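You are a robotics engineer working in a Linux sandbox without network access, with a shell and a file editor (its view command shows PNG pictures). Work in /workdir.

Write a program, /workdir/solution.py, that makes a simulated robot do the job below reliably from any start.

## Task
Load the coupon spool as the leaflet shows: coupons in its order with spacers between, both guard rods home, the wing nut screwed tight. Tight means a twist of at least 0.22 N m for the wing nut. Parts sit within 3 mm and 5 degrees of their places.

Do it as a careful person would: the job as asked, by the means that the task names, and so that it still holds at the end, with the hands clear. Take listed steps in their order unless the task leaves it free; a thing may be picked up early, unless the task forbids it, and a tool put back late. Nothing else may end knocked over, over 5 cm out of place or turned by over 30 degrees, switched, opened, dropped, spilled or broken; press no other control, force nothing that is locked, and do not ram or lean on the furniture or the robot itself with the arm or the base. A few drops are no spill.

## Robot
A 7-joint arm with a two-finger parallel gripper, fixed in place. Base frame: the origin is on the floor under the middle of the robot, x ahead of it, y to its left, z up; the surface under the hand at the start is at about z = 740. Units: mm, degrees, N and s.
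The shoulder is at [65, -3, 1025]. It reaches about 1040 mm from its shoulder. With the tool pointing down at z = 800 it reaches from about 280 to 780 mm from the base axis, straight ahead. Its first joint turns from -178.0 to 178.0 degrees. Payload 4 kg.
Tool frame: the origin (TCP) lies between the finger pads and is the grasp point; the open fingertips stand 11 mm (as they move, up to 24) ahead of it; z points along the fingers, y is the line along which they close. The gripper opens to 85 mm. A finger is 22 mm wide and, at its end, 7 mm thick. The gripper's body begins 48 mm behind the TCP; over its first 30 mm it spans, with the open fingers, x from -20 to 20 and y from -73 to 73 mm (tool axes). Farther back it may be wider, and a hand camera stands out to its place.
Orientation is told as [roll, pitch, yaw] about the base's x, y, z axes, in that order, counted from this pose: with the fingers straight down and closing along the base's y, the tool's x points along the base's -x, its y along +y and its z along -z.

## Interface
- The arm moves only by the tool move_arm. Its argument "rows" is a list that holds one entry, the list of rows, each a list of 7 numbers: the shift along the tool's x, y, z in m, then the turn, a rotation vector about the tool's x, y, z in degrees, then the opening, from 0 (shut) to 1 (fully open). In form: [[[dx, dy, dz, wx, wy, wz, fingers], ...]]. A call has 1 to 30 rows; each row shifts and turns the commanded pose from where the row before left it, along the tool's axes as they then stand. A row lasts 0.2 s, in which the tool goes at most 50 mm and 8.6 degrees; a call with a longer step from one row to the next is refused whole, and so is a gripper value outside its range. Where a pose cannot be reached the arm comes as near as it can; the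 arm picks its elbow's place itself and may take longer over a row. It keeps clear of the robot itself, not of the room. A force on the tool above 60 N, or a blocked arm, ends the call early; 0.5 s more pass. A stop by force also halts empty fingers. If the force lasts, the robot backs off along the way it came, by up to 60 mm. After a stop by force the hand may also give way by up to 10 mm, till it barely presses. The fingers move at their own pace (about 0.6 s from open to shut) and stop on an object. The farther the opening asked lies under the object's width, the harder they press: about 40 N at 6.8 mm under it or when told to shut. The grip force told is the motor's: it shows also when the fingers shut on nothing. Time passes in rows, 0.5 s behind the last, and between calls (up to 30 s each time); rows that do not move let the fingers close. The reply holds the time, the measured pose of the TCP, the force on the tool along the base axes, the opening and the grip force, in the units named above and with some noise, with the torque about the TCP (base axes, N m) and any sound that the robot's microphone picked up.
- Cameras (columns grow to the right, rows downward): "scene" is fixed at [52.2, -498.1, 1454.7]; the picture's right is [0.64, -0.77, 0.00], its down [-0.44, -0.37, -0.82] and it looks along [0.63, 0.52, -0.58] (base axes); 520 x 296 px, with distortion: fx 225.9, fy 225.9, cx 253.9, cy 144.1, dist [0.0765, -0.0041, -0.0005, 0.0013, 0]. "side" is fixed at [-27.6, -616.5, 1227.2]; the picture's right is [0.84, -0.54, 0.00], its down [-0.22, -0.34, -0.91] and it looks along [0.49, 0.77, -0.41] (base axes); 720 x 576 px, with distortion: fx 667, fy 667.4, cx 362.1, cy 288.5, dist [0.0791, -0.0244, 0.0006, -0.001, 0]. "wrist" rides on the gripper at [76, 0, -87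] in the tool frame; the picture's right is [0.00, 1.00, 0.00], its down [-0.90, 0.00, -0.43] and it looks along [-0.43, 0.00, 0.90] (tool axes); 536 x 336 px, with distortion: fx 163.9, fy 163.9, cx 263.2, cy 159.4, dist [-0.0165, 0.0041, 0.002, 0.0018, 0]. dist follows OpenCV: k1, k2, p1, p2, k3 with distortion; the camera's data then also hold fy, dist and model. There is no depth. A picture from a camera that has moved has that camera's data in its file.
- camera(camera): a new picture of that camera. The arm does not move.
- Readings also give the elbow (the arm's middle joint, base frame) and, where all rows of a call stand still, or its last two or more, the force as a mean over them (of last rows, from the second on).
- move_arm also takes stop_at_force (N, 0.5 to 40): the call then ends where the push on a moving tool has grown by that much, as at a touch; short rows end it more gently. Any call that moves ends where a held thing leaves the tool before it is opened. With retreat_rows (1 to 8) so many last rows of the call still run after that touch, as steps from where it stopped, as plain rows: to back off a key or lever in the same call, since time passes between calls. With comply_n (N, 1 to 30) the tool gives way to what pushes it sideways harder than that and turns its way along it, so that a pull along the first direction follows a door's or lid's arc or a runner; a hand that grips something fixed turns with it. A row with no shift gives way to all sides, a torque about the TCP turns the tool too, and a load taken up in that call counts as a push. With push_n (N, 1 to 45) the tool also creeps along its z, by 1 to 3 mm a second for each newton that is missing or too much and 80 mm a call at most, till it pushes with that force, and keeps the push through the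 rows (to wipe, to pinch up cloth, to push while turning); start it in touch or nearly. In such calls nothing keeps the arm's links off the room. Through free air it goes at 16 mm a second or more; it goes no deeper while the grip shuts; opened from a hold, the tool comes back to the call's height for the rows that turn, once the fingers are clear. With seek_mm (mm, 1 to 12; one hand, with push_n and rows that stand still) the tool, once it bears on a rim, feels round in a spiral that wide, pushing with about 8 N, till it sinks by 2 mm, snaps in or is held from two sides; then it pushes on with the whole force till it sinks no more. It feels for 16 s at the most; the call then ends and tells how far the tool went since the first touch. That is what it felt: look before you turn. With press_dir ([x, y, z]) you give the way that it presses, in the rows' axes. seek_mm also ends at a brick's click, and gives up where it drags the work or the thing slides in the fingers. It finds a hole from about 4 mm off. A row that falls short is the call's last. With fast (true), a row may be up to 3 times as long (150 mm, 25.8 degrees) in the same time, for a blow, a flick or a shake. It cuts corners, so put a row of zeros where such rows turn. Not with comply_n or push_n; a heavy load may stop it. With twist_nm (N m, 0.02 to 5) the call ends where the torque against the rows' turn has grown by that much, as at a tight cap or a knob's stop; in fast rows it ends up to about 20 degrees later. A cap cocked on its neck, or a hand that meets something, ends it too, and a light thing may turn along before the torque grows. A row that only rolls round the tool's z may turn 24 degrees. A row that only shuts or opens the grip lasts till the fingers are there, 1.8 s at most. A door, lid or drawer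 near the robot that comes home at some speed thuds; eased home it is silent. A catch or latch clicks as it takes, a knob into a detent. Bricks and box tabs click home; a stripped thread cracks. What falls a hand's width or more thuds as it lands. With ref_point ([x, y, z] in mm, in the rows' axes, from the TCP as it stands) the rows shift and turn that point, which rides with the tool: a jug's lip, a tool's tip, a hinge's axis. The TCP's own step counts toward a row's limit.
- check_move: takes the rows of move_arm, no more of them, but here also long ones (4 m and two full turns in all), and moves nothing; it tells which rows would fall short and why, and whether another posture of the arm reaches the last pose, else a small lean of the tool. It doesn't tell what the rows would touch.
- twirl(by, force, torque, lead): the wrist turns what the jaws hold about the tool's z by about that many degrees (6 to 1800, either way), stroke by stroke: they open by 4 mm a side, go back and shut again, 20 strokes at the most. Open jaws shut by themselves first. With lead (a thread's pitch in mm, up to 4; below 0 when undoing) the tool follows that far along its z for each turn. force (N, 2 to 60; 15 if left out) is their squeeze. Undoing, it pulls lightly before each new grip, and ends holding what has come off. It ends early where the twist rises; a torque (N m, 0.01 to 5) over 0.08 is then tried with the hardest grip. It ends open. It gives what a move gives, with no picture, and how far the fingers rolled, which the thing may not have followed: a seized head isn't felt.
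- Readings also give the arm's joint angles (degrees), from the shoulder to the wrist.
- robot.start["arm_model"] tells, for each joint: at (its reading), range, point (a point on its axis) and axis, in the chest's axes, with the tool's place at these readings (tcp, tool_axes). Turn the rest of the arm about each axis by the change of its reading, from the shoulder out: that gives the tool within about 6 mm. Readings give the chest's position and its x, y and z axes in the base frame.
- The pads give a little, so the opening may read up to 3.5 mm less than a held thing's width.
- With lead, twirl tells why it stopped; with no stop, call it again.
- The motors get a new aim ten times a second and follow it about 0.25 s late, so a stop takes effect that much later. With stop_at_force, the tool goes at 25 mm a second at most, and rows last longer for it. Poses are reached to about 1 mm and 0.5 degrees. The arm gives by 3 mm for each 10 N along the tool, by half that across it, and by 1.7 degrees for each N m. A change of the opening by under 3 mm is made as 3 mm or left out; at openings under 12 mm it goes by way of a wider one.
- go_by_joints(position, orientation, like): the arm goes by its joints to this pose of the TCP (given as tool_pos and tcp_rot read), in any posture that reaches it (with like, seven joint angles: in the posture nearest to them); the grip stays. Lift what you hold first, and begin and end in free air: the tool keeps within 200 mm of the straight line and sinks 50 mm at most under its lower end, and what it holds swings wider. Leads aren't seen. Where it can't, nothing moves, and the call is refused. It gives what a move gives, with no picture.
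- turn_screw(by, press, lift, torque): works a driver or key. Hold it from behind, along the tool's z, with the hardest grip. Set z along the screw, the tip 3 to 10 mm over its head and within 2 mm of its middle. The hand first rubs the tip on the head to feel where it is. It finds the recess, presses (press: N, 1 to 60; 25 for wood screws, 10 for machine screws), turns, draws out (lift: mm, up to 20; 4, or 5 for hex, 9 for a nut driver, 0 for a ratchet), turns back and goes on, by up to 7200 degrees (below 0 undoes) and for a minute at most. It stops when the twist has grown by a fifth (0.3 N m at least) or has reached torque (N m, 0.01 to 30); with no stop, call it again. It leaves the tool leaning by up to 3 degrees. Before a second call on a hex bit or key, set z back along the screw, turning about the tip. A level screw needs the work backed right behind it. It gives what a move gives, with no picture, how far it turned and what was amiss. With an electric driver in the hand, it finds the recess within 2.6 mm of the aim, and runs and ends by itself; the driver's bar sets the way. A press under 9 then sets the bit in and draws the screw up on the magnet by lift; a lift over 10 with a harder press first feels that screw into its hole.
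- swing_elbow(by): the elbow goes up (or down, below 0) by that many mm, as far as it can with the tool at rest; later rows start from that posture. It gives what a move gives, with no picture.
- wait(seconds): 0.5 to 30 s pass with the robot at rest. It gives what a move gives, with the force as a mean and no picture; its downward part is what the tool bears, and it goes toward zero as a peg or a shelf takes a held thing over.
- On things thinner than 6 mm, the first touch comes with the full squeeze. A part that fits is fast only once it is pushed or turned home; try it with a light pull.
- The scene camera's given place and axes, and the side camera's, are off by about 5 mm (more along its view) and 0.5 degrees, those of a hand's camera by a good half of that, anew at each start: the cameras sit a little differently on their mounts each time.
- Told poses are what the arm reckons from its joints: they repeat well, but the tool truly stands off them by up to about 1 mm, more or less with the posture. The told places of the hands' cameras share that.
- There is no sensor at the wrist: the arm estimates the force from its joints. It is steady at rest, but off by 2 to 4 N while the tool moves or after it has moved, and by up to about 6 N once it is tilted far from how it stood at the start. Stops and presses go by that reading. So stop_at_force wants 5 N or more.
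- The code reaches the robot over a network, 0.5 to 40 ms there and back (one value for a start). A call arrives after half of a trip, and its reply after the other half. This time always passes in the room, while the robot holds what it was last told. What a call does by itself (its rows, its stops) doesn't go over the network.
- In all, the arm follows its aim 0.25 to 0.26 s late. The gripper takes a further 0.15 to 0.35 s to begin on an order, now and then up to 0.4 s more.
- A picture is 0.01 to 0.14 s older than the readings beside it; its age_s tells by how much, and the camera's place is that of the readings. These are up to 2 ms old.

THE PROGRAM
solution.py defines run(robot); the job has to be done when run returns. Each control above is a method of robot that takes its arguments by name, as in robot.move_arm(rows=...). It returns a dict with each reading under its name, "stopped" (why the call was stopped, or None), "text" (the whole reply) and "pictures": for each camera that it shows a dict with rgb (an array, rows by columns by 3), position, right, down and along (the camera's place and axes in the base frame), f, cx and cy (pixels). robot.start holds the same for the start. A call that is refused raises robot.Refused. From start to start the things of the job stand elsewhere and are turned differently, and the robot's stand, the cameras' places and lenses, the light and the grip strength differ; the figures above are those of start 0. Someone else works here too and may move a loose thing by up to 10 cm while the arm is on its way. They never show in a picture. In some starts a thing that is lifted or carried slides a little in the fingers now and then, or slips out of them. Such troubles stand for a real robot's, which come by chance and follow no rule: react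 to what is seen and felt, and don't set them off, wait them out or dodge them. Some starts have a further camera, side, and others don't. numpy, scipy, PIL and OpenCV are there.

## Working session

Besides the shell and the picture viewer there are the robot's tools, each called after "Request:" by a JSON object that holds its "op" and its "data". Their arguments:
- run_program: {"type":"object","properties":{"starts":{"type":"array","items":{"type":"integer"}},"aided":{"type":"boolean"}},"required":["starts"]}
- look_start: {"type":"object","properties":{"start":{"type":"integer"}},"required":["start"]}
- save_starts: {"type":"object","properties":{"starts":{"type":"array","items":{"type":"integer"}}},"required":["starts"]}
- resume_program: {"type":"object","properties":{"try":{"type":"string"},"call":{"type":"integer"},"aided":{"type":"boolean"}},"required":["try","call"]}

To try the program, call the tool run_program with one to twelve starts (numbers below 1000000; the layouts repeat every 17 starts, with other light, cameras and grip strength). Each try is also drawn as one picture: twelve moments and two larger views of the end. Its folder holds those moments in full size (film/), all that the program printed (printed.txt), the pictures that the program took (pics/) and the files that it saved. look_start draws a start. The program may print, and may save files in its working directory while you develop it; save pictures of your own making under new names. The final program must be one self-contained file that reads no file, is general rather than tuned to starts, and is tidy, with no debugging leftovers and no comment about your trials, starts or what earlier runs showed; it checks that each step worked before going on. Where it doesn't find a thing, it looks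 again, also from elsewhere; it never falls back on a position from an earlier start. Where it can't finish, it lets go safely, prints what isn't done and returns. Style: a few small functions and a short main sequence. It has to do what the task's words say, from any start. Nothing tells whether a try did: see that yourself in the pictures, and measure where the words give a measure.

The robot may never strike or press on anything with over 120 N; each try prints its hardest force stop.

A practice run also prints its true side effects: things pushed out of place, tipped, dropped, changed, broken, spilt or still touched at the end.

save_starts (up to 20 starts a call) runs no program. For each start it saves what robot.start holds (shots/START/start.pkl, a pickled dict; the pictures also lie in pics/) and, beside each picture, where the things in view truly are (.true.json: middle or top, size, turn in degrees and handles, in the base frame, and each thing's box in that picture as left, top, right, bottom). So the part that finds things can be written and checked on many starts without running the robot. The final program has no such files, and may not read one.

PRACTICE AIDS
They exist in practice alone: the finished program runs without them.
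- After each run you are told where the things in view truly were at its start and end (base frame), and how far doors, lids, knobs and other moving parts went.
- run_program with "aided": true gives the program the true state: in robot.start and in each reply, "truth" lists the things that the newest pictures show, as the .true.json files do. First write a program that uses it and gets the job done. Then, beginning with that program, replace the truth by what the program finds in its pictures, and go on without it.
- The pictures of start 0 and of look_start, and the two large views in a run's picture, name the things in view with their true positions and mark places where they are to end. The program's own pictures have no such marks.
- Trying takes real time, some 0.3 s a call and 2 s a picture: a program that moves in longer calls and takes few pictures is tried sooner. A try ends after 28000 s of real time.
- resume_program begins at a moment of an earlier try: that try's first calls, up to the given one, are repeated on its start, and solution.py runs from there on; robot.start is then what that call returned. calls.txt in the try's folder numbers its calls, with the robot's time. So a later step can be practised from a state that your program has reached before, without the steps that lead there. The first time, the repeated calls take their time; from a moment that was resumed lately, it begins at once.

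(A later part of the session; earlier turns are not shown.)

```bash
cd /workdir && cat src/a_geom.py src/b_view.py
```

```text
"""Loads the coupon spool as its leaflet shows, guided by the wrist camera.

Every part has a simple solid model. Parts are found in a top-down map of the
bench and then measured by fitting the model's edges to close pictures, on the
bench as well as in the hand. Units: mm, degrees, N. Poses are 4 x 4 matrices.
"""
from dataclasses import dataclass
from functools import lru_cache
from itertools import product

import cv2
import numpy as np
from numpy.linalg import inv, norm
from scipy.optimize import linear_sum_assignment
from scipy.spatial import ConvexHull
from scipy.spatial.transform import Rotation

LEAFLET_ORDER = ["copper", "scaled", "brass", "coated", "aluminium"]

BENCH = 740.0
PLATE, COLLAR, POST = 16.0, 30.0, 155.0     # heights on the spool base
ROD_HOLE = 60.0                             # from the post to a guard rod
SHOULDER = np.array([60.0, 0.0, 1025.0])
WRIST = 310.0                               # from the TCP back to the wrist joint
REACH = (262.0, 715.0)                      # usable span from shoulder to wrist
MAX_SPIN = 160.0                            # hand's heading against the arm's
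UP = np.array([0.0, 0.0, 1.0])


class Trouble(Exception):
    """A step went wrong, but may be tried again."""


# ---------------------------------------------------------------- geometry

def pose(at=(0, 0, 0), turn=(0, 0, 0)):
    """The pose with this origin and rotation vector."""
    result = np.eye(4)
    result[:3, :3] = Rotation.from_rotvec(turn, degrees=True).as_matrix()
    result[:3, 3] = at
    return result


def numbers(frame):
    """Origin and rotation vector of a pose, as six numbers."""
    return np.r_[frame[:3, 3], Rotation.from_matrix(frame[:3, :3]).as_rotvec(degrees=True)]


def placed(frame, points):
    return np.asarray(points) @ frame[:3, :3].T + frame[:3, 3]


def raised(frame, height):
    return pose(height * UP) @ frame


def nudged(frame, change):
    """The pose shifted along, and turned in place about, the room's axes by six numbers."""
    return pose(frame[:3, 3] + change[:3], change[3:]) @ pose(-frame[:3, 3]) @ frame


def bearing(vector):
    return np.degrees(np.arctan2(vector[1], vector[0]))


def wrap(angle, period=360):
    return (angle + period / 2) % period - period / 2


def hand_pose(at, heading, lean=0.0):
    """Fingers down, camera towards heading; a lean swings the fingers that way."""
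    return pose(at, heading * UP) @ pose(turn=(0, -lean, 0)) @ pose(turn=(180, 0, 0))


def heading_of(tool):
    return bearing(tool[:3, 1]) + 90


class Solid:
    """A convex body whose edges are sampled in short pieces."""

    def __init__(self, corners, piece=2.0):
        hull = ConvexHull(corners)
        self.faces = hull.equations
        self.planes = np.unique(hull.equations.round(5), axis=0)
        pieces = []
        for i, k in product(range(len(hull.simplices)), range(3)):
            j = hull.neighbors[i, k]
            bend = self.faces[i, :3] @ self.faces[j, :3]
            if j > i and bend < 0.9999:
                a, b = hull.points[np.delete(hull.simplices[i], k)]
                n = int(np.ceil(norm(b - a) / piece))
                pieces += [(a + (b - a) * (m + 0.5) / n, (b - a) / n, (i, j), bend < 0.8) for m in range(n)]
        self.points, self.steps, self.sides, self.sharp = map(np.array, zip(*pieces))

    def edges(self, eye):
        """Middles and lengthwise steps of the outline and creases that face eye."""
        front = (self.faces @ np.r_[eye, 1] > 0)[self.sides]
        shown = (front[:, 0] != front[:, 1]) | (front[:, 0] & self.sharp)
        return self.points[shown], self.steps[shown]

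    def hides(self, points, eye, margin):
        """Which of the points lie behind this body, grown by margin."""
        a = points @ self.planes[:, :3].T + self.planes[:, 3] - margin
        b = self.planes @ np.r_[eye, 1] - margin
        cut = a / np.where(np.abs(a - b) < 1e-9, 1e-9, a - b)
        return np.where(a > b, cut, 0).max(1).clip(0) < np.where(a <= b, cut, 1).min(1).clip(None, 1)

    def gap(self, points):
        """A lower bound of the distance to the nearest of the points."""
        return (points @ self.planes[:, :3].T + self.planes[:, 3]).max(1).min()


def block(xs, ys, zs, piece=2.0):
    return Solid(list(product(xs, ys, zs)), piece)


def cylinder(radius, low, high, x=0.0, piece=2.0):
    angles = np.radians(np.arange(0, 360, 10))
    return Solid([(x + radius * np.cos(a), radius * np.sin(a), z) for a in angles for z in (low, high)], piece)


def hole(radius, face, x=0.0):
    """A hole's rim in the face at this height: a plug that barely stands out."""
    return cylinder(radius, face - 2, face + 0.02, x)


def fingertips(width):
    """How far the fingertips stand ahead of the TCP at this opening."""
    return 57.15 * np.sqrt(1 - (width / 114.3 - 0.1) ** 2) - 32.9


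@lru_cache(maxsize=None)
def hand_solids(width):
    """Fingers and palm, then gripper body, wrist and the two camera housings."""
    tip, half, solids = fingertips(width), width / 2, []
    for side in (-1, 1):
        def level(x, inner, outer, z):
            return list(product((-x, x), (side * inner, side * outer), (z,)))
        solids += [Solid(level(11, half, half + 7, tip) + level(11, half, half + 7, tip - 38), 5),
                   Solid(level(8, half + 6, half + 11, tip - 11) + level(14, half + 6, half + 24, tip - 40), 5),
                   Solid(level(20, half + 1, half + 31, tip - 37) + level(20, 8, 73, -90), 8)]
    return solids + [block((-20, 20), (-40, 40), (-80, -48), 8), cylinder(40, -145, -78, piece=30),
                     cylinder(49, -360, -145, piece=40), block((-60, 102), (-20, 20), (-122, -72), 8),
                     block((0, 90), (-48, 48), (-175, -138), 12)]


@dataclass(eq=False)
class Kind:
    """A kind of thing, and how it is gripped while upright, in its own axes."""
    solids: list
    width: float = 0.0      # between the pads, along y
    middle: float = 0.0     # height at which the tool's axis meets the part's
    tips: float = 0.0       # height of the fingertips
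    round: bool = False
    lying: tuple = ()       # width and middle for a grip while it lies on its side


WING = [(7, 1), (11, 2.5), (22, 13), (22, 22), (14.5, 24), (7, 9)]
COUPON = Kind([cylinder(24.4, 0, 5), hole(5.8, 5)], 48, 2.5, -5, True)
SPACER = Kind([cylinder(11.65, 0, 14), hole(5.7, 14)], 23, 8, 2, True, (23, 7))
BAR = Kind([block((-75.5, 75.5), (-16, 16), (0, 10)), hole(5.7, 10),
            hole(4.7, 10, ROD_HOLE), hole(4.7, 10, -ROD_HOLE)], 32, 5, 2)
ROD = Kind([cylinder(8, 0, 16), cylinder(3.9, -132, 0.5, piece=4)], 16, 9, 2, True, (16, 10))
NUT = Kind([cylinder(9, 0, 10.5), hole(4.2, 10.5)]
           + [Solid([(s * x, y, z) for x, z in WING for y in (-1.8, 1.8)]) for s in (-1, 1)], 18, 6, 2.5, False, (44, 16))
BASE = Kind([block((-80, 80), (-42, 42), (0, PLATE), 3), cylinder(11.5, 15, COLLAR),
             cylinder(4.8, 29, 132, piece=4), cylinder(3.9, 131, POST - 1.5),
             hole(5.7, PLATE, ROD_HOLE), hole(5.7, PLATE, -ROD_HOLE)])
HOLDER = Kind([block((-55, 55), (-28, 28), (0, 40), 3)])
BOARD = Kind([block((-80, 80), (-120, 120), (0, 8), 4)])
LEAFLET = Kind([Solid([(x, y, z) for x in (-210, 210) for y, z in ((-97, 0), (97, 0), (30, 265))], 4)])


@dataclass(eq=False)
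class Thing:
    name: str
    kind: Kind
    pose: np.ndarray

    @property
    def at(self):
        return self.pose[:3, 3]

    @property
    def upright(self):
        return self.pose[2, 2] > 0.7


def gap_between(solids, frame, thing):
    """The clearance between a thing and these solids, which stand at frame."""
    between = inv(thing.pose) @ frame
    mine = placed(between, np.vstack([s.points for s in solids]))
    its = placed(inv(between), np.vstack([s.points[::3] for s in thing.kind.solids]))
    return min([s.gap(mine) for s in thing.kind.solids] + [s.gap(its) for s in solids])


# ---------------------------------------------------------------- measuring in pictures

CAMERA_ON_TOOL = pose((76.3, 0, -87.3)) @ pose(turn=(0, -25.48, 0)) @ pose(turn=(0, 0, 90))
MOUNT_DOUBT = np.array([3, 3, 3, 0.3, 0.3, 0.3])
ON_BENCH = np.array([8, 8, 0.1, 0.01, 0.01, 8])     # doubts about a pose, as six numbers


class View:
    """A wrist picture. mount, shared by all views, corrects the camera's told pose."""

    def __init__(self, picture, width, mount):
        self.rgb = picture["rgb"].astype(np.float32)
        self.width, self.mount = int(round(width)), mount
        self.told = pose(picture["position"])
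        self.told[:3, :3] = Rotation.from_matrix(
            np.column_stack([picture[k] for k in ("right", "down", "along")])).as_matrix()
        self.tool = self.told @ inv(CAMERA_ON_TOOL)
        self.focal = np.array([picture["f"], picture.get("fy", picture["f"])])
        self.centre = np.array([picture["cx"], picture["cy"]])
        self.distortion = picture.get("dist", np.zeros(5))
        smooth = cv2.GaussianBlur(self.rgb, (0, 0), 0.6)
        self.slopes = [cv2.Sobel(smooth, cv2.CV_32F, *order) / 8 for order in ((1, 0), (0, 1))]

    @property
    def camera(self):
        return self.told @ pose(self.mount[:3], self.mount[3:])

    def pixels(self, points, camera=None):
        seen = placed(inv(self.camera if camera is None else camera), points)
        x, y = np.moveaxis((seen[..., :2] / seen[..., 2:].clip(1)).clip(-3, 3), -1, 0)
        k1, k2, p1, p2, k3 = self.distortion
        r2 = x * x + y * y
        radial = 1 + r2 * (k1 + r2 * (k2 + r2 * k3))
        return self.centre + self.focal * np.stack([x * radial + 2 * p1 * x * y + p2 * (r2 + 2 * x * x),
                                                    y * radial + 2 * p2 * x * y + p1 * (r2 + 2 * y * y)], -1)

    def outline(self, thing, others):
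        """The thing's visible edge points (own axes), their normals and lengths in pixels."""
        eye = self.camera[:3, 3]
        own_eye = placed(inv(thing.pose), eye)
        points, steps = map(np.vstack, zip(*(s.edges(own_eye) for s in thing.kind.solids)))
        world = placed(thing.pose, points)
        pixels = self.pixels(world)
        shown = (pixels > 4).all(1) & (pixels < np.array(self.rgb.shape[1::-1]) - 5).all(1)
        screens = [(thing.kind.solids, thing.pose, -0.1), (hand_solids(self.width)[:7], self.tool, 1.0)]
        screens += [(o.kind.solids, o.pose, 0.5) for o in others
                    if o is not thing and norm((o.at - thing.at)[:2]) < 220]
        for solids, frame, margin in screens:
            for solid in solids:
                shown[shown] = ~solid.hides(placed(inv(frame), world[shown]), placed(inv(frame), eye), margin)
        along = self.pixels(placed(thing.pose, points + steps))[shown] - pixels[shown]
        length = norm(along, axis=1) + 1e-9
        return points[shown], along[:, ::-1] * [-1, 1] / length[:, None], length

    def contrast(self, pixels, normals):
        """The change of colour per pixel across the edges; one row for each normal."""
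        dx, dy = (cv2.remap(s, pixels.astype(np.float32), None, cv2.INTER_CUBIC) for s in self.slopes)
        return norm(dx * normals[:, None, :1] + dy * normals[:, None, 1:], axis=2)

    def nearest_edges(self, pixels, normals, span):
        """How far along each normal the picture's edge lies, and how clear it is (0 to 1)."""
        shifts = np.arange(-span - 0.5, span + 0.6, 0.5)
        profile = self.contrast(pixels[:, None] + shifts[:, None] * normals[:, None], normals)
        inner = profile[:, 1:-1]
        peak = (inner >= profile[:, :-2]) & (inner > profile[:, 2:])
        best = np.argmax(peak * np.sqrt(inner) * np.exp(-1.4 * (shifts[1:-1] / span) ** 2), 1)
        rows = np.arange(len(best))
        a, b, c = (profile[rows, best + k] for k in range(3))
        shift = shifts[best + 1] + 0.25 * ((a - c) / np.minimum(a - 2 * b + c, -1e-6)).clip(-1, 1)
        return shift, peak[rows, best] * ((b - 3) / 12).clip(0, 1)


def edge_equations(thing, view, others, span):
    """Weighted equations that move the thing (6 unknowns) and the camera (6) onto the edges."""
    points, normals, length = view.outline(thing, others)
    if len(points) < 5:
        return np.zeros((0, 12)), np.zeros(0)
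    world, camera = placed(thing.pose, points), view.camera
    pixels = view.pixels(world)
    shift, clear = view.nearest_edges(pixels, normals, span)
    nudges = 0.05 * np.eye(6)
    moved = ([view.pixels(placed(nudged(thing.pose, d), points), camera) for d in nudges]
             + [view.pixels(world, camera @ pose(d[:3], d[3:])) for d in nudges])
    slopes = ((np.array(moved) - pixels) * normals).sum(2).T / 0.05
    weight = np.sqrt(clear * length / (1 + (3 * shift / span) ** 2))
    return slopes * weight[:, None], shift * weight


def fit(things, views, others, doubt=ON_BENCH, spans=(4, 3, 2, 1.5, 1.5), calibrate=False):
    """Moves the things, and with calibrate the camera's mount, till their edges match."""
    gone, mount = np.zeros((len(things), 6)), views[0].mount
    stiff = np.r_[np.tile(1 / doubt, len(things)), 1 / MOUNT_DOUBT if calibrate else np.full(6, 1e4)]
    for span in spans:
        left, right = [np.diag(stiff)], [-stiff * np.r_[gone.ravel(), mount * calibrate]]
        for (i, thing), view in product(enumerate(things), views):
            slopes, shift = edge_equations(thing, view, others, span)
            rows = np.zeros((len(shift), len(stiff)))
            rows[:, 6 * i:6 * i + 6], rows[:, -6:] = slopes[:, :6], slopes[:, 6:]
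            left.append(rows)
            right.append(shift)
        step = np.linalg.lstsq(np.vstack(left), np.concatenate(right), rcond=None)[0].reshape(-1, 6)
        for thing, change in zip(things, step):
            thing.pose = nudged(thing.pose, change)
        gone += step[:-1]
        mount += step[-1] * calibrate


def quality(thing, views, others):
    """The share of the thing's visible edges that the pictures bear out."""
    found = total = 0.0
    for view in views:
        points, normals, length = view.outline(thing, others)
        if len(points) >= 5:
            shift, clear = view.nearest_edges(view.pixels(placed(thing.pose, points)), normals, 1.5)
            found += (length * np.sqrt(clear) * (np.abs(shift) < 0.8)).sum()
            total += length.sum()
    return found / max(total, 25)


def search(thing, views, others, **ranges):
    """Moves the thing to the best of a grid of shifts (x, y, z) and turns (rx, ry, rz)."""
    grid = np.array(list(product(*(ranges.get(k, [0.0]) for k in ("x", "y", "z", "rx", "ry", "rz")))))
    turns = Rotation.from_rotvec(grid[:, 3:], degrees=True).as_matrix()
    score = -1e-3 * norm(grid, axis=1)
    for view in views:
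        points, normals, length = view.outline(thing, others)
        if len(points) >= 5:
            moved = np.einsum("kij,nj->nki", turns, points @ thing.pose[:3, :3].T) + grid[:, :3] + thing.at
            score += length @ np.sqrt(view.contrast(view.pixels(moved), normals).clip(2, 30))
    thing.pose = nudged(thing.pose, grid[np.argmax(score)])


def around(span, step):
    return np.arange(-span, span + step / 2, step)
```

```bash
cd /workdir && cat src/c_arm.py src/d_map.py src/e_cell.py src/f_steps.py
```

```text
# ---------------------------------------------------------------- moving the arm

def to_polar(tool):
    """A pose as the wrist's distance and bearing from the arm's axis, height, spin and tilt."""
    wrist, heading = placed(tool, -WRIST * UP) - SHOULDER, heading_of(tool)
    tilt = numbers(inv(hand_pose((0, 0, 0), heading)) @ tool)[3:]
    return np.r_[norm(wrist[:2]), bearing(wrist), tool[2, 3], wrap(heading - bearing(wrist)), tilt]


def from_polar(out, azimuth, height, spin, *tilt):
    wrist = placed(pose(SHOULDER, azimuth * UP), (out, 0, 0))
    tool = hand_pose(wrist, azimuth + spin) @ pose(turn=tilt) @ pose(WRIST * UP)
    return raised(tool, height - tool[2, 3])


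def in_reach(tool):
    """The pose, shifted towards or away from the arm's axis as far as the reach demands."""
    wrist = placed(tool, -WRIST * UP) - SHOULDER
    out = np.sqrt(max(np.clip(norm(wrist), *REACH) ** 2 - wrist[2] ** 2, 0))
    return pose(np.r_[wrist[:2] * (out / norm(wrist[:2]) - 1), 0]) @ tool


def reachable(tool):
    return np.allclose(in_reach(tool), tool) and abs(to_polar(tool)[3]) <= MAX_SPIN


def sampled(curve, step):
    """Poses along curve(0) to curve(1), close enough to be one row each; the last one twice."""
    marks = [curve(s) for s in np.linspace(0, 1, 9)]
    strides = np.array([numbers(inv(a) @ b) for a, b in zip(marks, marks[1:])])
    count = 8 * max(norm(strides[:, :3], axis=1).max() / step, norm(strides[:, 3:], axis=1).max() / 8)
    return [curve(s) for s in np.linspace(0, 1, int(count) + 2)[1:]] + [marks[-1]]


def line(start, end, step=35):
    change = numbers(inv(start) @ end)
    return sampled(lambda s: start @ pose(s * change[:3], s * change[3:]), step)


class Arm:
    """The robot, moved by poses. Rows add to the commanded pose, which aim keeps track of."""

    def __init__(self, robot):
        self.robot, self.reading = robot, robot.start
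        self.aim, self.opening, self.mount = self.tool, 85.0, np.zeros(6)

    @property
    def tool(self):
        frame = pose(self.reading["tool_pos"])
        frame[:3, :3] = Rotation.from_euler("xyz", self.reading["tcp_rot"], degrees=True).as_matrix() * [-1, 1, -1]
        return frame

    @property
    def width(self):
        return self.reading["width"]

    def rows(self, poses):
        strides = [numbers(inv(a) @ b) for a, b in zip(poses, poses[1:])]
        return [[np.r_[d[:3] / 1000, d[3:], self.opening / 85].tolist() for d in strides]]

    def follow(self, path, **options):
        """Goes through the poses. Returns why the arm was stopped, or None."""
        for first in range(0, len(path), 30):
            leg = [self.aim] + path[first:first + 30]
            self.reading = self.robot.move_arm(rows=self.rows(leg), **options)
            self.aim = leg[-1]
            if self.reading["stopped"]:
                passed = [p for a, b in zip(leg, leg[1:]) for p in line(a, b, 0.5)]
                self.aim = min(passed, key=lambda p: norm(numbers(inv(p) @ self.tool)))
            self.track()
            if self.reading["stopped"]:
                return self.reading["stopped"]
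        return None

    def track(self):
        """Draws aim towards the measured pose, mostly past the joints' play."""
        off, play = numbers(inv(self.aim) @ self.tool), np.repeat([1.2, 0.5], 3)
        off -= 0.85 * off.clip(-play, play)
        self.aim = self.aim @ pose(off[:3], off[3:])

    def move(self, path):
        """Goes through the poses, which are meant to be in free air."""
        stopped = self.follow(path)
        if stopped:
            raise Trouble(f"the arm was stopped: {stopped}")

    def slide(self, target, step=35):
        self.move(line(self.aim, target, step))

    def feel(self, target, force=7):
        """Goes slowly towards target and stops at a touch. Returns how far short it ended."""
        self.follow(line(self.aim, target, 5), stop_at_force=force)
        return norm(self.tool[:3, 3] - target[:3, 3])

    def arc(self, start, end):
        """Poses from start to end round the arm's axis, without winding up the wrist."""
        a, b, roll = to_polar(start), to_polar(end), self.reading["joint angles"][6]
        if abs(a[3]) > 150:
            a[3] = roll + wrap(a[3] - roll)
        return sampled(lambda s: from_polar(*(a + s * (b - a))), 40)

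    def set_opening(self, opening):
        self.opening = float(np.clip(opening, 0, 85))
        self.follow([self.aim])

    def look(self):
        return View(self.robot.camera(camera="wrist")["pictures"]["wrist"], self.width, self.mount)

# ---------------------------------------------------------------- finding things on the bench

MAP_STEP = 2.0
MAP_CELLS = np.mgrid[-140:920:MAP_STEP, -480:900:MAP_STEP].transpose(1, 2, 0)
TO_TINTS = np.array([[1, 1, 1], [3, -3, 0], [1.5, 1.5, -3]], np.float32).T / 3     # light, red, yellow


def top_view(views, height):
    """The median tints at this height, as seen from above, less the bench's own; 0 where unseen."""
    points, layers = np.dstack([MAP_CELLS, np.full(MAP_CELLS.shape[:2], height)]), []
    for view in views:
        tints, hand = np.log(view.rgb + 12) @ TO_TINTS, np.zeros(view.rgb.shape[:2], np.uint8)
        for solid in hand_solids(view.width)[:7]:
            cv2.fillConvexPoly(hand, cv2.convexHull(view.pixels(placed(view.tool, solid.points)).astype(np.int32)), 1)
        tints[cv2.dilate(hand, np.ones((9, 9))) > 0] = np.nan
        layer = cv2.remap(tints, view.pixels(points).astype(np.float32), None, cv2.INTER_LINEAR,
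                          borderValue=[np.nan] * 3)
        rays = points - view.camera[:3, 3]
        layer[norm(rays[..., :2], axis=2) > -1.4 * rays[..., 2]] = np.nan
        layers.append(layer)
    layers = np.sort(layers, 0)
    count = np.isfinite(layers).sum(0, keepdims=True)
    tints = sum(np.take_along_axis(layers, k, 0)[0] for k in ((count - 1).clip(0) // 2, count // 2)) / 2
    seen = tints[count[0, ..., 0] > 0]
    bench = np.median(seen[seen[:, 1] < np.percentile(seen[:, 1], 30)], 0)
    return np.nan_to_num(tints - bench)


def best_rectangle(inside, bare, length, width):
    """Pose on the bench and merit of the rectangle best filled by inside and rimmed by bare."""
    inside, bare, cells = inside[::2, ::2], bare[::2, ::2], MAP_CELLS[::2, ::2]
    offsets = around(4 * (np.hypot(length, width) // 8 + 5), 2 * MAP_STEP)
    matches = []
    for angle in range(0, 180, 4):
        c, s = np.cos(np.radians(angle)), np.sin(np.radians(angle))
        x, y = offsets[:, None], offsets[None]
        out = np.maximum(np.abs(c * x + s * y) - length / 2, np.abs(c * y - s * x) - width / 2)
        merit = sum(cv2.filter2D(image, -1, mask / mask.sum(), borderType=cv2.BORDER_CONSTANT)
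                    for image, mask in ((inside, out < 0), (bare, (out > 3) & (out < 15)))) - 1
        cell = np.unravel_index(merit.argmax(), merit.shape)
        matches.append((merit[cell], angle, *cells[cell]))
    merit, angle, x, y = max(matches)
    return pose((x, y, BENCH), angle * UP), merit


def discs(tints, inner, outer, count):
    """The clearest round spots: place, merit, own tints and those around them."""
    smooth, angles = cv2.GaussianBlur(tints, (0, 0), 1), np.radians(np.arange(0, 360, 30))
    spot, rim = (np.array([np.roll(smooth, np.round(radius / MAP_STEP * np.array([np.cos(a), np.sin(a)])).astype(int),
                                   (0, 1)) for a in angles]) for radius in (inner, outer))
    own = spot.mean(0)
    merit = np.sort(norm(own - rim, axis=3), 0)[1:4].mean(0) - norm(own - spot, axis=3).mean(0)
    peaks = np.argwhere(merit == cv2.dilate(merit, np.ones((int(outer), int(outer)))))
    peaks = sorted(map(tuple, peaks), key=lambda cell: -merit[cell])[:count]
    return [(MAP_CELLS[cell], merit[cell], own[cell], np.median(rim[:, cell[0], cell[1]], 0)) for cell in peaks]

# ---------------------------------------------------------------- handling parts

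class Cell:
    """The arm, and what is known about the things around it."""

    def __init__(self, robot):
        self.arm = Arm(robot)
        self.loose = []         # on the bench, the spool base among them
        self.fitted = {}        # on the spool, each with its pose on the base
        self.held = None        # in the hand, with its pose in the tool's axes

    @property
    def things(self):
        return self.loose + list(self.fitted)

    def named(self, name):
        return [t for t in self.loose if t.name == name]

    @property
    def base(self):
        return self.named("base")[0]

    def follow_base(self):
        for thing, place in self.fitted.items():
            thing.pose = self.base.pose @ place


def clearance(tool, opening, things):
    """The least room between the hand at this pose and the things or the bench."""
    hand = hand_solids(int(opening))
    gaps = [gap_between(hand, tool, t) for t in things if norm((t.at - tool[:3, 3])[:2]) < 400]
    return min(gaps + [placed(tool, s.points)[:, 2].min() - BENCH for s in hand[2:3] + hand[5:]])


def strain(tool):
    """How awkward a pose is for the arm: the lean counts most."""
    out, _, _, spin, *tilt = to_polar(tool)
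    return norm(tilt) + abs(spin) / 20 if reachable(tool) else np.inf


def easiest(tools, rise, opening, things):
    """The best of the poses that can be entered from rise above, or None."""
    best, least = None, np.inf
    for cost, i in sorted((max(strain(t), strain(raised(t, rise))), i) for i, t in enumerate(tools)):
        if cost >= least:
            break
        room = min(clearance(in_reach(raised(tools[i], h)), opening, things) for h in (0, 30, 70, 130))
        cost += 3 * max(0, 12 - room)
        if room > 1 and cost < least:
            best, least = tools[i], cost
    return best


def overhead(cell, tool):
    """The pose above this one at which hand and load pass over post and rods."""
    solids = [(tool, s) for s in hand_solids(int(cell.arm.opening))]
    solids += [(tool @ cell.held.pose, s) for s in cell.held.kind.solids] if cell.held else []
    lowest = min(placed(frame, s.points)[:, 2].min() for frame, s in solids)
    return in_reach(raised(tool, max(0, BENCH + POST + 30 - lowest)))


def travel(cell, target):
    """Goes up, across and down to target, higher where the leaflet is in the way."""
    arm = cell.arm
    ends = [overhead(cell, arm.aim), overhead(cell, target)]
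    for extra in (0, 50, 100):
        start, end = (in_reach(raised(p, extra)) for p in ends)
        across = arm.arc(start, end)
        if all(clearance(p, arm.opening, cell.named("leaflet")) > 15 for p in across[1:-2]):
            break
    arm.move(line(arm.aim, start) + across + line(end, target))


def grip_width(thing):
    return thing.kind.width if thing.upright else thing.kind.lying[0]


def grip_pose(thing, heading, lean):
    """The tool's pose for gripping the thing, with the fingertips clear of what it rests on."""
    kind, angle = thing.kind, np.radians(lean)
    middle = placed(thing.pose, (kind.middle if thing.upright else kind.lying[1]) * UP)
    tips = max(BENCH + 1.2, thing.at[2] + kind.tips if thing.upright else 0)
    ahead = (middle[2] - tips - 11 * abs(np.sin(angle))) / np.cos(angle)
    return hand_pose(middle, heading, lean) @ pose((ahead - fingertips(grip_width(thing))) * UP)


def grip_headings(thing):
    if not thing.upright:
        return bearing(thing.pose[:3, 2]) + np.array([0, 180])
    return bearing(thing.pose[:3, 0]) + np.arange(0, 360, 15 if thing.kind.round else 180)


def plan_grip(cell, thing, leans, goals):
    """Heading and lean of the easiest grip from which the thing can be brought to one of the goals."""
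    others = [t for t in cell.things if t is not thing]
    for lean in leans:
        grips = [grip_pose(thing, heading, lean) for heading in grip_headings(thing)]
        grips = [g for g in grips if any(reachable(goal @ inv(thing.pose) @ g) for goal in goals)]
        grip = easiest(grips, 45, grip_width(thing) + 16, others)
        if grip is not None:
            return heading_of(grip), lean
    return None


def measure(cell, thing, views, reach, doubt=ON_BENCH):
    """Finds the thing again within reach of where it was."""
    turns = [0] if thing.kind.round and thing.upright else around(reach, 2)
    search(thing, views[-1:], cell.things, x=around(reach, 1), y=around(reach, 1), rz=turns)
    fit([thing], views, cell.things, doubt + (thing.kind is ROD) * np.array([0, 0, 0, 1, 1, 0]))
    if quality(thing, views[-1:], cell.things) < 0.5:
        raise Trouble(f"the {thing.name} is not where it was")


def pick(cell, thing, heading, lean):
    """Looks twice on the way down, grips the thing and lifts it."""
    arm, width, views = cell.arm, grip_width(thing), []
    arm.opening = min(85, width + 40)
    offset = heading - grip_headings(thing)[0]
    for height, reach, go in ((90, 10, lambda p: travel(cell, p)), (32, 3, arm.slide)):
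        go(in_reach(raised(grip_pose(thing, heading, lean), height)))
        views.append(arm.look())
        measure(cell, thing, views, reach)
        arm.opening = width + 16
        if not thing.kind.round:
            heading = grip_headings(thing)[0] + offset
    grip = grip_pose(thing, heading, lean)
    arm.slide(raised(grip, 28))
    if arm.feel(grip) > 2.5:
        raise Trouble(f"the fingers met something beside the {thing.name}")
    arm.set_opening(width - 8)
    if abs(arm.width - width) > 3.6:
        arm.set_opening(width + 16)
        raise Trouble(f"the {thing.name} was not gripped squarely")
    cell.loose.remove(thing)
    cell.held = Thing(thing.name, thing.kind, inv(arm.tool) @ thing.pose)
    arm.slide(raised(arm.aim, 45), 12)


def look_with_load(cell):
    """A view, by which the held thing's place in the hand is measured anew."""
    view = cell.arm.look()
    held = Thing(cell.held.name, cell.held.kind, view.tool @ cell.held.pose)
    search(held, [view], [], x=around(2, 0.5), y=around(2, 0.5))
    fit([held], [view], [], np.array([2, 2, 0.2, 0.3, 0.3, 3] if held.kind is not ROD else [1, 1, 0.2, 3, 3, 1]), (2, 1.5, 1.5, 1.5))
    if quality(held, [view], []) < 0.5:
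        raise Trouble(f"the {held.name} has shifted in the hand")
    cell.held.pose = inv(view.tool) @ held.pose
    return view, held


def let_go(cell):
    cell.arm.set_opening(cell.arm.width + 16)
    thing, cell.held = cell.held, None
    thing.pose = cell.arm.tool @ thing.pose
    return thing

# ---------------------------------------------------------------- the leaflet's steps

def turned(place, step):
    return [place @ pose(turn=angle * UP) for angle in range(0, 360, step)]


def fetch(cell, name, goals):
    """Picks up the nearest part of this name, unless it is in the hand already."""
    if cell.held:
        return
    thing = min(cell.named(name), key=lambda t: norm(t.at - cell.base.at))
    grip = plan_grip(cell, thing, (0, 8, -8, 16, -16, 24, -24, 32), goals)
    pick(cell, thing, *grip)


def hover(cell, place, step):
    """Brings the held part to this pose on the base, or one turned by a multiple of step.

    Measures base and part on the way, and returns the pose on the base that it chose.
    """
    arm, base = cell.arm, cell.base
    tool = easiest([p @ inv(cell.held.pose) for p in turned(base.pose @ place, step)], 0, arm.opening,
                   cell.named("leaflet"))
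    place = inv(base.pose) @ tool @ cell.held.pose
    travel(cell, in_reach(pose(-35 * hand_pose((0, 0, 0), heading_of(tool))[:3, 0]) @ raised(tool, 8)))
    for reach in (8, 2):
        view, held = look_with_load(cell)
        views = [view] if reach == 8 else views + [view]
        cell.loose.append(held)
        try:
            measure(cell, base, views, reach)
        finally:
            cell.loose.remove(held)
        cell.follow_base()
        arm.slide(base.pose @ place @ inv(cell.held.pose), 12)
    return place


def thread(cell, name):
    """Puts a coupon, a spacer or the top bar over the post."""
    arm = cell.arm
    level = COLLAR + sum(THICK[t.kind] for t in cell.fitted)
    above, step = pose((POST + 14) * UP), 180 if name == "bar" else 15
    fetch(cell, name, turned(cell.base.pose @ above, step))
    place = hover(cell, above, step)
    start, depth = arm.aim, 0
    while depth < POST + 15 - level and gap_between(hand_solids(0)[6:], raised(start, -depth - 1), cell.base) > 5:
        depth += 1
    short = arm.feel(raised(start, -depth), 14)
    if depth - short < 20:
        arm.slide(start, 12)
        raise Trouble(f"the {name} did not go over the post")
    thing = let_go(cell)
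    cell.fitted[thing] = raised(place, level - POST - 14)
    cell.follow_base()
    arm.slide(start, 20)
    arm.look()


def insert_rod(cell, side):
    arm, bar = cell.arm, list(cell.fitted)[10]
    level = cell.fitted[bar][2, 3] + 10
    above = pose((side * ROD_HOLE, 0, level + 132 + 32))
    fetch(cell, "rod", turned(cell.base.pose @ above, 15))
    place = hover(cell, above, 15)
    for height in (12, 5):
        view, held = look_with_load(cell)
        measure(cell, bar, [view], 3)
        cell.fitted[bar] = inv(cell.base.pose) @ bar.pose
        goal = cell.base.pose @ place
        mouth = min((placed(bar.pose, (x, 0, 10)) for x in (-ROD_HOLE, ROD_HOLE)), key=lambda p: norm(p - goal[:3, 3]))
        goal[:3, 3] = mouth + (132 + height) * UP
        arm.slide(goal @ inv(cell.held.pose), 10)
    arm.look()
    start = arm.aim
    if arm.feel(raised(start, -35), 7) > 3:
        arm.look()
        arm.slide(start, 12)
        raise Trouble("the rod did not go through the bar")
    arm.slide(raised(cell.base.pose @ place, -32 - 35) @ inv(cell.held.pose), 5)
    short = arm.feel(raised(arm.aim, -93), 10)
    arm.look()
    thing = let_go(cell)
    cell.fitted[thing] = raised(place, -32)
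    cell.follow_base()
    arm.slide(raised(arm.aim, 60), 20)
    arm.look()


THICK = {COUPON: 5, SPACER: 14, BAR: 10}
```

```bash
cd /workdir && cat dev/build.sh dev/last.sh dev/load.py dev/util.py dev/mont.py dev/hook_truth.py dev/hook_log.py dev/main1.py dev/main2.py
```

```text
#!/bin/bash
# build.sh [dev files...]
cd /workdir; cat src/*.py > solution.py
for f in "$@"; do echo >> solution.py; cat dev/$f.py >> solution.py; done
python3 -m py_compile solution.py && wc -l solution.py
#!/bin/bash
ls -d /workdir/runs/* | tail -1
import glob,pickle,json,sys,time
for f in sorted(glob.glob('/workdir/src/*.py'))+['/workdir/dev/util.py']: exec(compile(open(f).read(),f,'exec'))
def save(im,f='tmp/a.png'): cv2.imwrite(f,np.clip(im,0,255).astype(np.uint8)[...,::-1])
def grid(ims,cols):
    ims=list(ims)
    while len(ims)%cols: ims.append(ims[0]*0)
    return np.vstack([np.hstack(ims[i:i+cols]) for i in range(0,len(ims),cols)])
def overlay(v,things,others=(),size=None,out=360):
    uv=np.vstack([v.pixels(placed(t.pose,v.outline(t,others)[0])) for t in things])
    if not len(uv): uv=v.pixels(things[0].at[None])
    c=(uv.min(0)+uv.max(0))/2; size=size or max(50,1.3*np.ptp(uv,axis=0).max()); k=out/size
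    A=np.array([[k,0,(size/2-c[0])*k],[0,k,(size/2-c[1])*k]])
    im=np.ascontiguousarray(cv2.warpAffine(v.rgb,A,(out,out),flags=cv2.INTER_CUBIC))
    for u in uv@A[:,:2].T+A[:,2]: cv2.circle(im,tuple(int(round(a)) for a in u),0,(255,0,255),2)
    return im
np.set_printoptions(precision=2,suppress=True,linewidth=200)
def loadview(run,n,mount,width=85):
    import json
    import glob
    f=[x for x in sorted(glob.glob(f'{run}/pics/*_wrist.json')) if not x.endswith('/000_wrist.json')][n-1]
    d=json.load(open(f));d['rgb']=cv2.imread(f[:-4]+'png')[...,::-1]
    return View(d,width,mount)
import sys,cv2,numpy as np,glob
def mont(files,out='tmp/a.png',cols=2,scale=1.75,crop=None,label=True):
    ims=[]
    for f in files:
        im=cv2.imread(f) if isinstance(f,str) else f
        if crop: im=im[crop[1]:crop[3],crop[0]:crop[2]]
        im=cv2.resize(im,None,fx=scale,fy=scale,interpolation=cv2.INTER_CUBIC)
        if label and isinstance(f,str): cv2.putText(im,f.split('/')[-1][:-4],(4,16),0,.5,(0,255,255),1)
        ims.append(im)
    h=max(i.shape[0] for i in ims);w=max(i.shape[1] for i in ims)
    ims=[cv2.copyMakeBorder(i,0,h-i.shape[0],0,w-i.shape[1],0) for i in ims]
    while len(ims)%cols: ims.append(ims[0]*0)
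    cv2.imwrite(out,np.vstack([np.hstack(ims[i:i+cols]) for i in range(0,len(ims),cols)]))
if __name__=='__main__':
    # mont.py dir cols scale crop(or -) n1 n2 ...
    d,cols,scale,crop=sys.argv[1:5]
    fs=[]
    for n in sys.argv[5:]:
        fs+=sorted(glob.glob(f'{d}/pics/{int(n):03d}_*.png')) if n.isdigit() else sorted(glob.glob(f'{d}/{n}'))
    mont(fs,cols=int(cols),scale=float(scale),crop=None if crop=='-' else [int(v) for v in crop.split(',')])
import pickle
KINDS={'copper':COUPON,'scaled':COUPON,'brass':COUPON,'coated':COUPON,'aluminium':COUPON,'spacer':SPACER,'bar':BAR,'rod':ROD,'nut':NUT,'base':BASE,'holder':HOLDER,'board':BOARD,'leaflet':LEAFLET}
def from_truth(tr):
    out=[]
    for t in tr:
        w=t['name'].split(); n=w[0] if w[-1]=='coupon' else w[-1]
        if n not in KINDS: continue
        z=t['foot_top_z'][0]+(132 if n=='rod' else 0)
        p=pose((*t['centre'][:2],z),t['yaw']*UP)
        if t['tilt']>45 and n=='nut': p=pose(t['centre'],t['yaw']*UP)@pose(turn=(90,0,0))@pose(-12*UP)
        out.append(Thing(n,KINDS[n],p))
    return out
import pickle,time,os
np.set_printoptions(precision=2,suppress=True,linewidth=200)
exec(open('/workdir/dev/util.py').read())
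_TILES=[];_N=[0]
_quality=quality
def quality(thing,views,others):
    q=_quality(thing,views,others)
    if not _QUIET[0]:
        im=overlay(views[-1],[thing],others,out=240); cv2.putText(im,f'{_N[0]} {thing.name} {q:.2f}',(3,14),0,.45,(255,255,0),1); _TILES.append(im)
        print(f'  q pic{_N[0]} {thing.name} {q:.2f}',numbers(thing.pose),'in tool',placed(inv(views[-1].tool),thing.at))
    return q
_QUIET=[False]
_look=Arm.look;_VIEWS=[]
def look(self):
    v=_look(self);_N[0]+=1;return v
Arm.look=look
_follow=Arm.follow
def follow(self,path,**o):
    s=_follow(self,path,**o);r=self.reading
    if s or o: print('  mv',o,s,'off',numbers(inv(path[-1])@self.tool),'F',r['wrist_force'],'T',r['wrist_torque'],'w',r['width'],r['grip_force'],'j',np.round(r['joint angles']).astype(int),r['time'])
    if 'sound' in r['text'] or 'hear' in r['text']: print('  TEXT',r['text'].replace('\n',' | '))
    return s
Arm.follow=follow
def dump():
    for i in range(0,len(_TILES),32): save(grid(_TILES[i:i+32],8),f'tiles{i//32}.png')
_CALLS=[0]
class Counted:
    def __init__(s,r): s._r=r; s.start=r.start
    def __getattr__(s,k):
        f=getattr(s._r,k)
        if k=='Refused': return f
        def g(**a):
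            _CALLS[0]+=1; return f(**a)
        return g
def save_state(cell,tag):
    print('STATE',tag,'call',_CALLS[0])
    a=cell.arm
    pickle.dump(dict(mount=a.mount,aim=a.aim,opening=a.opening,calls=_CALLS[0],loose=[(t.name,t.pose) for t in cell.loose],fitted=[(t.name,p) for t,p in cell.fitted.items()],held=cell.held and (cell.held.name,cell.held.pose),reading={k:v for k,v in a.reading.items() if k!='pictures'}),open(f'state_{tag}.pkl','wb'))
def load_state(robot,f):
    d=pickle.load(open(f,'rb')); robot.start={**d['reading'],**robot.start}; cell=Cell(robot); a=cell.arm
    a.mount[:]=d['mount'];a.aim=d['aim'];a.opening=d['opening'];_CALLS[0]=d['calls']
    cell.loose=[Thing(n,KINDS[n],p) for n,p in d['loose']];cell.fitted={Thing(n,KINDS[n],p):p for n,p in d['fitted']};cell.follow_base()
    cell.held=d['held'] and Thing(d['held'][0],KINDS[d['held'][0]],d['held'][1])
    return cell
def run(robot):
    cell=Cell(Counted(robot)); arm=cell.arm
    cell.loose=from_truth(robot.start['truth'])
    arm.mount[:]=[1.02,2.33,3.51,.22,.19,.29]
    try:
        for name in [n for c in LEAFLET_ORDER for n in (c,'spacer')]+['bar']:
            print('STEP',name); thread(cell,name)
        for side in (1,-1):
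            save_state(cell,f'rod{side}'); insert_rod(cell,side)
        save_state(cell,'nut')
    except Trouble as e: print('TROUBLE',e)
    finally: dump()
import numpy as np
def run(robot):
    def tr():
        r=robot.camera(camera='side')
        return [t['yaw'] for t in r['truth'] if t['name'] in('wing nut','top bar','spool base')]
    def mv(t,rows,**k):
        r=robot.move_arm(rows=[rows],**k); s=(r['stopped'] or '')[:22]
        if t:
            w=[r['wrist_torque'][2]]+[robot.wait(seconds=.5)['wrist_torque'][2] for i in range(7)]
            print(t,r['tcp_rot'][2],'Tz',w,round(np.mean(w),2),'w',r['width'],tr(),s)
        return r
    O=54/85; gone=0; last=105
    mv('open',[[0,0,0,0,0,0,O]]);mv('',[[0,0,0,0,0,-20,O]]*9);mv('grip',[[0,0,0,0,0,0,0]])
    for T in (.2,.2,.25,.25,.3,.3,.35,.35,.4,.4,.5,.5,.6):
        r=mv(f'T{T}',[[0,0,0,0,0,3,0]]*30,twist_nm=T)
        if r['joint angles'][6]<-90: break
        mv('',[[0,0,0,0,0,-4,0]]*2)
    mv('open',[[0,0,0,0,0,0,O]])
```

View /workdir/start0/pics/000_side.png

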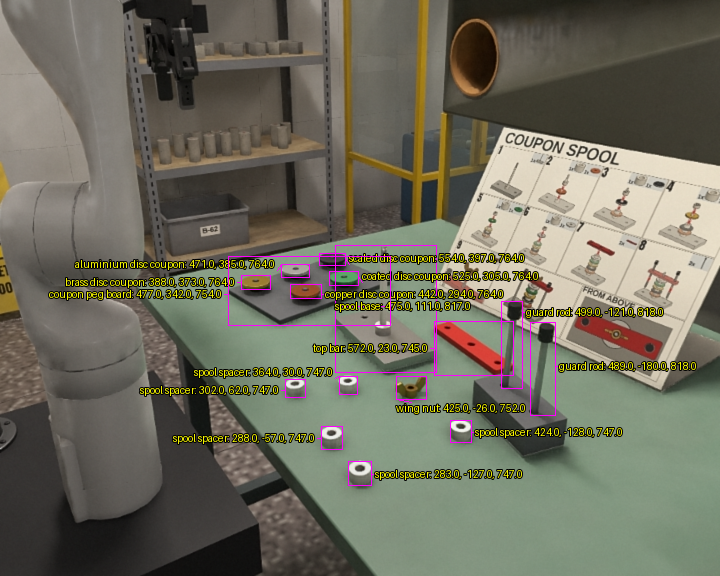

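```bash
cd /workdir && cat dev/v1.py dev/base0.py | head -150; ls runs/006_start18 shots/8 shots/8/pics; cat shots/8/pics/*scene.true.json | head -c 3500
```

```text
from v0 import *
from scipy.spatial import ConvexHull
from scipy.ndimage import map_coordinates
class Solid:
    def __init__(s,pts,step=2.):
        h=ConvexHull(pts); s.planes=h.equations; s.v=h.points
        s.uniq=np.unique(np.round(h.equations,5),axis=0)
        P,T,F=[],[],[]
        for i,(tri,nb) in enumerate(zip(h.simplices,h.neighbors)):
            for k,j in enumerate(nb):
                if j>i and h.equations[i,:3]@h.equations[j,:3]<0.9999:
                    a,b=h.points[np.delete(tri,k)]; n=int(np.ceil(np.linalg.norm(b-a)/step))
                    for t in (np.arange(n)+.5)/n: P.append(a+t*(b-a));T.append((b-a)/n);F.append((i,j))
        s.P,s.T,s.F=np.array(P),np.array(T),np.array(F)
        s.sharp=(s.planes[s.F[:,0],:3]*s.planes[s.F[:,1],:3]).sum(1)<.8
    def edges(s,eye):
        f=(s.planes[:,:3]@eye+s.planes[:,3]>0)[s.F]
        k=(f[:,0]!=f[:,1])|(f[:,0]&s.sharp)
        return s.P[k],s.T[k]
    def hides(s,P,eye,grow=-.1):
        a=P@s.uniq[:,:3].T+s.uniq[:,3]-grow; b=s.uniq[:,:3]@eye+s.uniq[:,3]-grow
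        t=a/np.where(np.abs(a-b)<1e-9,1e-9,a-b)
        return np.maximum(np.where(a>b,t,0).max(1),0)<np.minimum(np.where(a<=b,t,1).min(1),1)
def cyl(r,z0,z1,x=0,y=0,r1=None):
    a=np.arange(40)*np.pi/20
    return Solid(np.array([[x+q*np.cos(t),y+q*np.sin(t),z] for z,q in((z0,r),(z1,r1 or r)) for t in a]))
def hole(r,z,x=0): return cyl(r,z-2,z+.02,x)
def box(x,y,z0,z1): return Solid(np.array([[i*x/2,j*y/2,z] for i in(-1,1) for j in(-1,1) for z in(z0,z1)]))
def outline(shape,eye):
    E=[s.edges(eye) for s in shape]; P=np.vstack([e[0] for e in E]);T=np.vstack([e[1] for e in E])
    k=~np.any([s.hides(P,eye) for s in shape],0)
    return P[k],T[k]
def pose(q):
    return np.array(q[:3]),Rot.from_rotvec(q[3:],degrees=True).as_matrix()
def grads(v):
    if not hasattr(v,'g'):
        im=cv2.GaussianBlur(v.rgb,(0,0),.6)
        v.g=np.dstack([cv2.Sobel(im,cv2.CV_32F,1,0)/8,cv2.Sobel(im,cv2.CV_32F,0,1)/8])
    return v.g
def samp(im,uv):
    uv=uv.astype(np.float32)
    return np.concatenate([cv2.remap(np.ascontiguousarray(im[...,i:i+3]),uv[...,0],uv[...,1],cv2.INTER_CUBIC) for i in range(0,im.shape[2],3)],-1)
def match(v,shape,q,reach):
    t,R=pose(q); eye=(v.pose()[0]-t)@R
    P,T=outline(shape,eye)
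    uv=v.project(P@R.T+t); d=v.project((P+T)@R.T+t)-uv; L=np.linalg.norm(d,axis=1)+1e-9
    n=np.column_stack([-d[:,1],d[:,0]])/L[:,None]
    s=np.arange(-reach-.5,reach+.6,.5)
    g=samp(grads(v),uv[:,None]+s[None,:,None]*n[:,None])
    m=np.linalg.norm(g[...,:3]*n[:,None,:1]+g[...,3:]*n[:,None,1:],axis=2)
    c=m[:,1:-1]; pk=(c>=m[:,:-2])&(c>m[:,2:])
    i=np.argmax(pk*np.sqrt(c)*np.exp(-.5*(s[1:-1]/(.6*reach))**2),1)+1; k=np.arange(len(P))
    a,b,c=m[k,i-1],m[k,i],m[k,i+1]
    off=s[i]+.25*np.clip((a-c)/np.minimum(a-2*b+c,-1e-6),-1,1)
    w=np.clip(b/25,0,1)*np.minimum(L,3)*pk[k,i-1]*(uv>2).all(1)*(uv<[533,333]).all(1)
    return P,n,(uv*n).sum(1)+off,w,off,uv
def fit(items,views,sig,mountsig=None,reaches=(4,3,2,1.5,1.5)):
    """items: list of [shape,q,viewidx]"""
    q0=np.array([i[1] for i in items],float); q=q0.copy(); sig=np.array(sig,float)
    for reach in reaches:
        M=[(k,views[j],*match(views[j],it[0],q[k],reach)) for k,it in enumerate(items) for j in it[2]]
        def res(x):
            m=x[:6] if mountsig is not None else View.mount; Q=x[6:].reshape(-1,6); out=[]
            for k,v,P,n,d,w,_,_ in M:
                t,R=pose(Q[k]); r=(v.project(P@R.T+t,m)*n).sum(1)-d
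                sc=reach/3
                out.append(np.sqrt(w)*np.sign(r)*sc*np.sqrt(np.log1p((r/sc)**2)))
            out.append(((Q-q0)/sig).ravel()); out.append(x[:6]/(1 if mountsig is None else np.array(mountsig)))
            return np.concatenate(out)
        x=least_squares(res,np.r_[View.mount,q.ravel()],diff_step=None,x_scale=1,max_nfev=6).x
        q=x[6:].reshape(-1,6)
        if mountsig is not None: View.mount=x[:6]
    return q
def draw(v,shape,q,size=60,k=6):
    t,R=pose(q); P,T=outline(shape,(v.pose()[0]-t)@R); uv=v.project(P@R.T+t)
    c=(uv.min(0)+uv.max(0))/2
    A=np.array([[k,0,(size/2-c[0])*k],[0,k,(size/2-c[1])*k]])
    im=np.ascontiguousarray(cv2.warpAffine(v.rgb,A,(int(size*k),int(size*k)),flags=cv2.INTER_CUBIC))
    for u in uv@A[:,:2].T+A[:,2]: cv2.circle(im,tuple(int(round(a)) for a in u),0,(255,0,255),2)
    return im
def grid(ims,cols):
    ims=list(ims)
    while len(ims)%cols: ims.append(ims[0]*0)
    return np.vstack([np.hstack(ims[i:i+cols]) for i in range(0,len(ims),cols)])
import numpy as np, cv2, time, pickle
from scipy.spatial.transform import Rotation as Rot
DOWN=np.diag([-1.,1.,-1.])
AX=np.array([60.,0.])
def frame(h,lean=0.):
    return Rot.from_euler('ZY',[h,-lean],degrees=True).as_matrix()@np.diag([1.,-1.,-1.])
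def az(p): return np.degrees(np.arctan2(p[1]-AX[1],p[0]-AX[0]))
class Arm:
    def __init__(s,robot):
        s.r=robot; s.last=robot.start; s.g=1.0; s.log=[]
        s.spin=180-az(s.p) if s.last['joint angles'][6]>0 else -180-az(s.p); s.lean=0
    @property
    def p(s): return np.array(s.last['tool_pos'],float)
    @property
    def R(s): return Rot.from_euler('xyz',s.last['tcp_rot'],degrees=True).as_matrix()@DOWN
    def go(s,p,spin=None,lean=None,h=None,step=40,turn=8,still=0,**k):
        p=np.array(p,float)
        if h is not None: spin=(h-az(p)+180)%360-180
        spin=s.spin if spin is None else spin; lean=s.lean if lean is None else lean
        pol=lambda p:[np.hypot(*(p[:2]-AX)),az(p),p[2]]
        a=np.array([*pol(s.p),s.spin,s.lean]);b=np.array([*pol(p),spin,lean]);d=b-a
        n=max(1,int(np.ceil(max(np.linalg.norm([d[0],np.radians(d[1])*max(a[0],b[0]),d[2]])/step,np.hypot(d[1]+d[3],d[4])/turn))))
        p0,R0=s.p,s.R; rows=[]
        for i in range(1,n+1):
            q=a+d*i/n
            p1=np.array([AX[0]+q[0]*np.cos(np.radians(q[1])),AX[1]+q[0]*np.sin(np.radians(q[1])),q[2]]);R1=frame(q[1]+q[3],q[4])
            rows.append([float(v) for v in [*(R0.T@(p1-p0)/1000),*Rot.from_matrix(R0.T@R1).as_rotvec(degrees=True),s.g]])
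            p0,R0=p1,R1
        rows+=[[0,0,0,0,0,0,s.g]]*still
        for i in range(0,len(rows),30):
            s.last=s.r.move_arm(rows=[rows[i:i+30]],**k)
            if s.last['stopped']: print('STOP',s.last['stopped']);break
        s.spin,s.lean=spin,lean; s.aim=(p0,R0)
        return s.last
    def err(s,t=''):
        print(t,'err',np.round(s.p-s.aim[0],1),np.round(Rot.from_matrix(s.R@s.aim[1].T).as_rotvec(degrees=True),2),s.last['joint angles'],s.last['wrist_force'],s.last['time'])
    def grip(s,mm):
        s.g=float(np.clip(mm/85,0,1))
        s.last=s.r.move_arm(rows=[[[0,0,0,0,0,0,s.g]]]); return s.last
    def wait(s,t=.5): s.last=s.r.wait(seconds=t)
    def pic(s,tag='',c='wrist'):
        p=s.r.camera(camera=c)['pictures'][c]
        s.log.append(dict(tag=tag,pic=p,p=s.p,R=s.R,width=s.last['width']))
        return p
def truth(robot,name):
    return [t for t in robot.start['truth'] if name in t['name']]
def polar(r,a,z): return [AX[0]+r*np.cos(np.radians(a)),AX[1]+r*np.sin(np.radians(a)),z]
runs/006_start18:
calls.txt
film
film.png
log.pkl
pics
printed.txt
solution.py

shots/8:
pics
start.pkl

shots/8/pics:
000_scene.json
000_scene.png
000_scene.true.json
000_side.json
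000_side.png
000_side.true.json
000_wrist.json
000_wrist.png
000_wrist.true.json
{"time_s": 0.0, "things": [{"name": "spool base", "centre": [443.0, 397.0, 817.0], "size": [160.0, 84.0, 155.0], "yaw": 164.0, "tilt": 0, "foot_top_z": [740.0, 895.0], "box": [96, 189, 140, 229]}, {"name": "copper disc coupon", "centre": [248.0, 487.0, 764.0], "size": [48.0, 48.0, 5.0], "yaw": 113.0, "tilt": 0, "foot_top_z": [762.0, 767.0], "box": [48, 224, 64, 235]}, {"name": "spool spacer", "centre": [368.0, 177.0, 747.0], "size": [23.0, 23.0, 14.0], "yaw": 134.0, "tilt": 0, "foot_top_z": [740.0, 754.0], "box": [114, 246, 122, 254]}, {"name": "scaled disc coupon", "centre": [331.0, 615.0, 764.0], "size": [48.0, 48.0, 5.0], "yaw": 113.0, "tilt": 0, "foot_top_z": [762.0, 767.0], "box": [67, 204, 81, 211]}, {"name": "spool spacer", "centre": [419.0, 217.0, 747.0], "size": [23.0, 23.0, 14.0], "yaw": 109.0, "tilt": 0, "foot_top_z": [740.0, 754.0], "box": [124, 233, 132, 240]}, {"name": "brass disc coupon", "centre": [176.0, 550.0, 764.0], "size": [48.0, 48.0, 5.0], "yaw": 113.0, "tilt": 0, "foot_top_z": [762.0, 767.0], "box": [18, 228, 37, 239]}, {"name": "spool spacer", "centre": [545.0, 81.0, 747.0], "size": [23.0, 23.0, 14.0], "yaw": 162.0, "tilt": 0, "foot_top_z": [740.0, 754.0], "box": [170, 230, 176, 237]}, {"name": "coated disc coupon", "centre": [325.0, 519.0, 764.0], "size": [48.0, 48.0, 5.0], "yaw": 113.0, "tilt": 0, "foot_top_z": [762.0, 767.0], "box": [70, 212, 85, 221]}, {"name": "spool spacer", "centre": [428.0, 159.0, 747.0], "size": [23.0, 23.0, 14.0], "yaw": 108.0, "tilt": 0, "foot_top_z": [740.0, 754.0], "box": [133, 239, 141, 246]}, {"name": "aluminium disc coupon", "centre": [254.0, 582.0, 764.0], "size": [48.0, 48.0, 5.0], "yaw": 113.0, "tilt": 0, "foot_top_z": [762.0, 767.0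], "box": [44, 215, 61, 224]}, {"name": "spool spacer", "centre": [499.0, 100.0, 747.0], "size": [23.0, 23.0, 14.0], "yaw": 52.0, "tilt": 0, "foot_top_z": [740.0, 754.0], "box": [157, 235, 164, 242]}, {"name": "top bar", "centre": [294.0, 265.0, 745.0], "size": [152.0, 32.0, 10.0], "yaw": -61.0, "tilt": 0, "foot_top_z": [740.0, 750.0], "box": [66, 244, 109, 260]}, {"name": "guard rod", "centre": [661.0, 310.0, 818.0], "size": [16.0, 16.0, 148.0], "yaw": 145.0, "tilt": 1, "foot_top_z": [744.0, 892.0], "box": [165, 177, 170, 196]}, {"name": "guard rod", "centre": [710.0, 276.0, 818.0], "size": [16.0, 16.0, 148.0], "yaw": 145.0, "tilt": 1, "foot_top_z": [744.0, 892.0], "box": [177, 175, 182, 195]}, {"name": "wing nut", "centre": [564.0, 320.0, 749.0], "size": [44.0, 18.0, 24.0], "yaw": -24.0, "tilt": 90, "foot_top_z": [740.0, 758.0], "box": [147, 206, 156, 212]}, {"name": "rod holder", "centre": [684.0, 293.0, 760.0], "size": [110.0, 56.0, 40.0], "yaw": -35.0, "tilt": 0, "foot_top_z": [740.0, 780.0], "box": [164, 190, 187, 206]}]}
```

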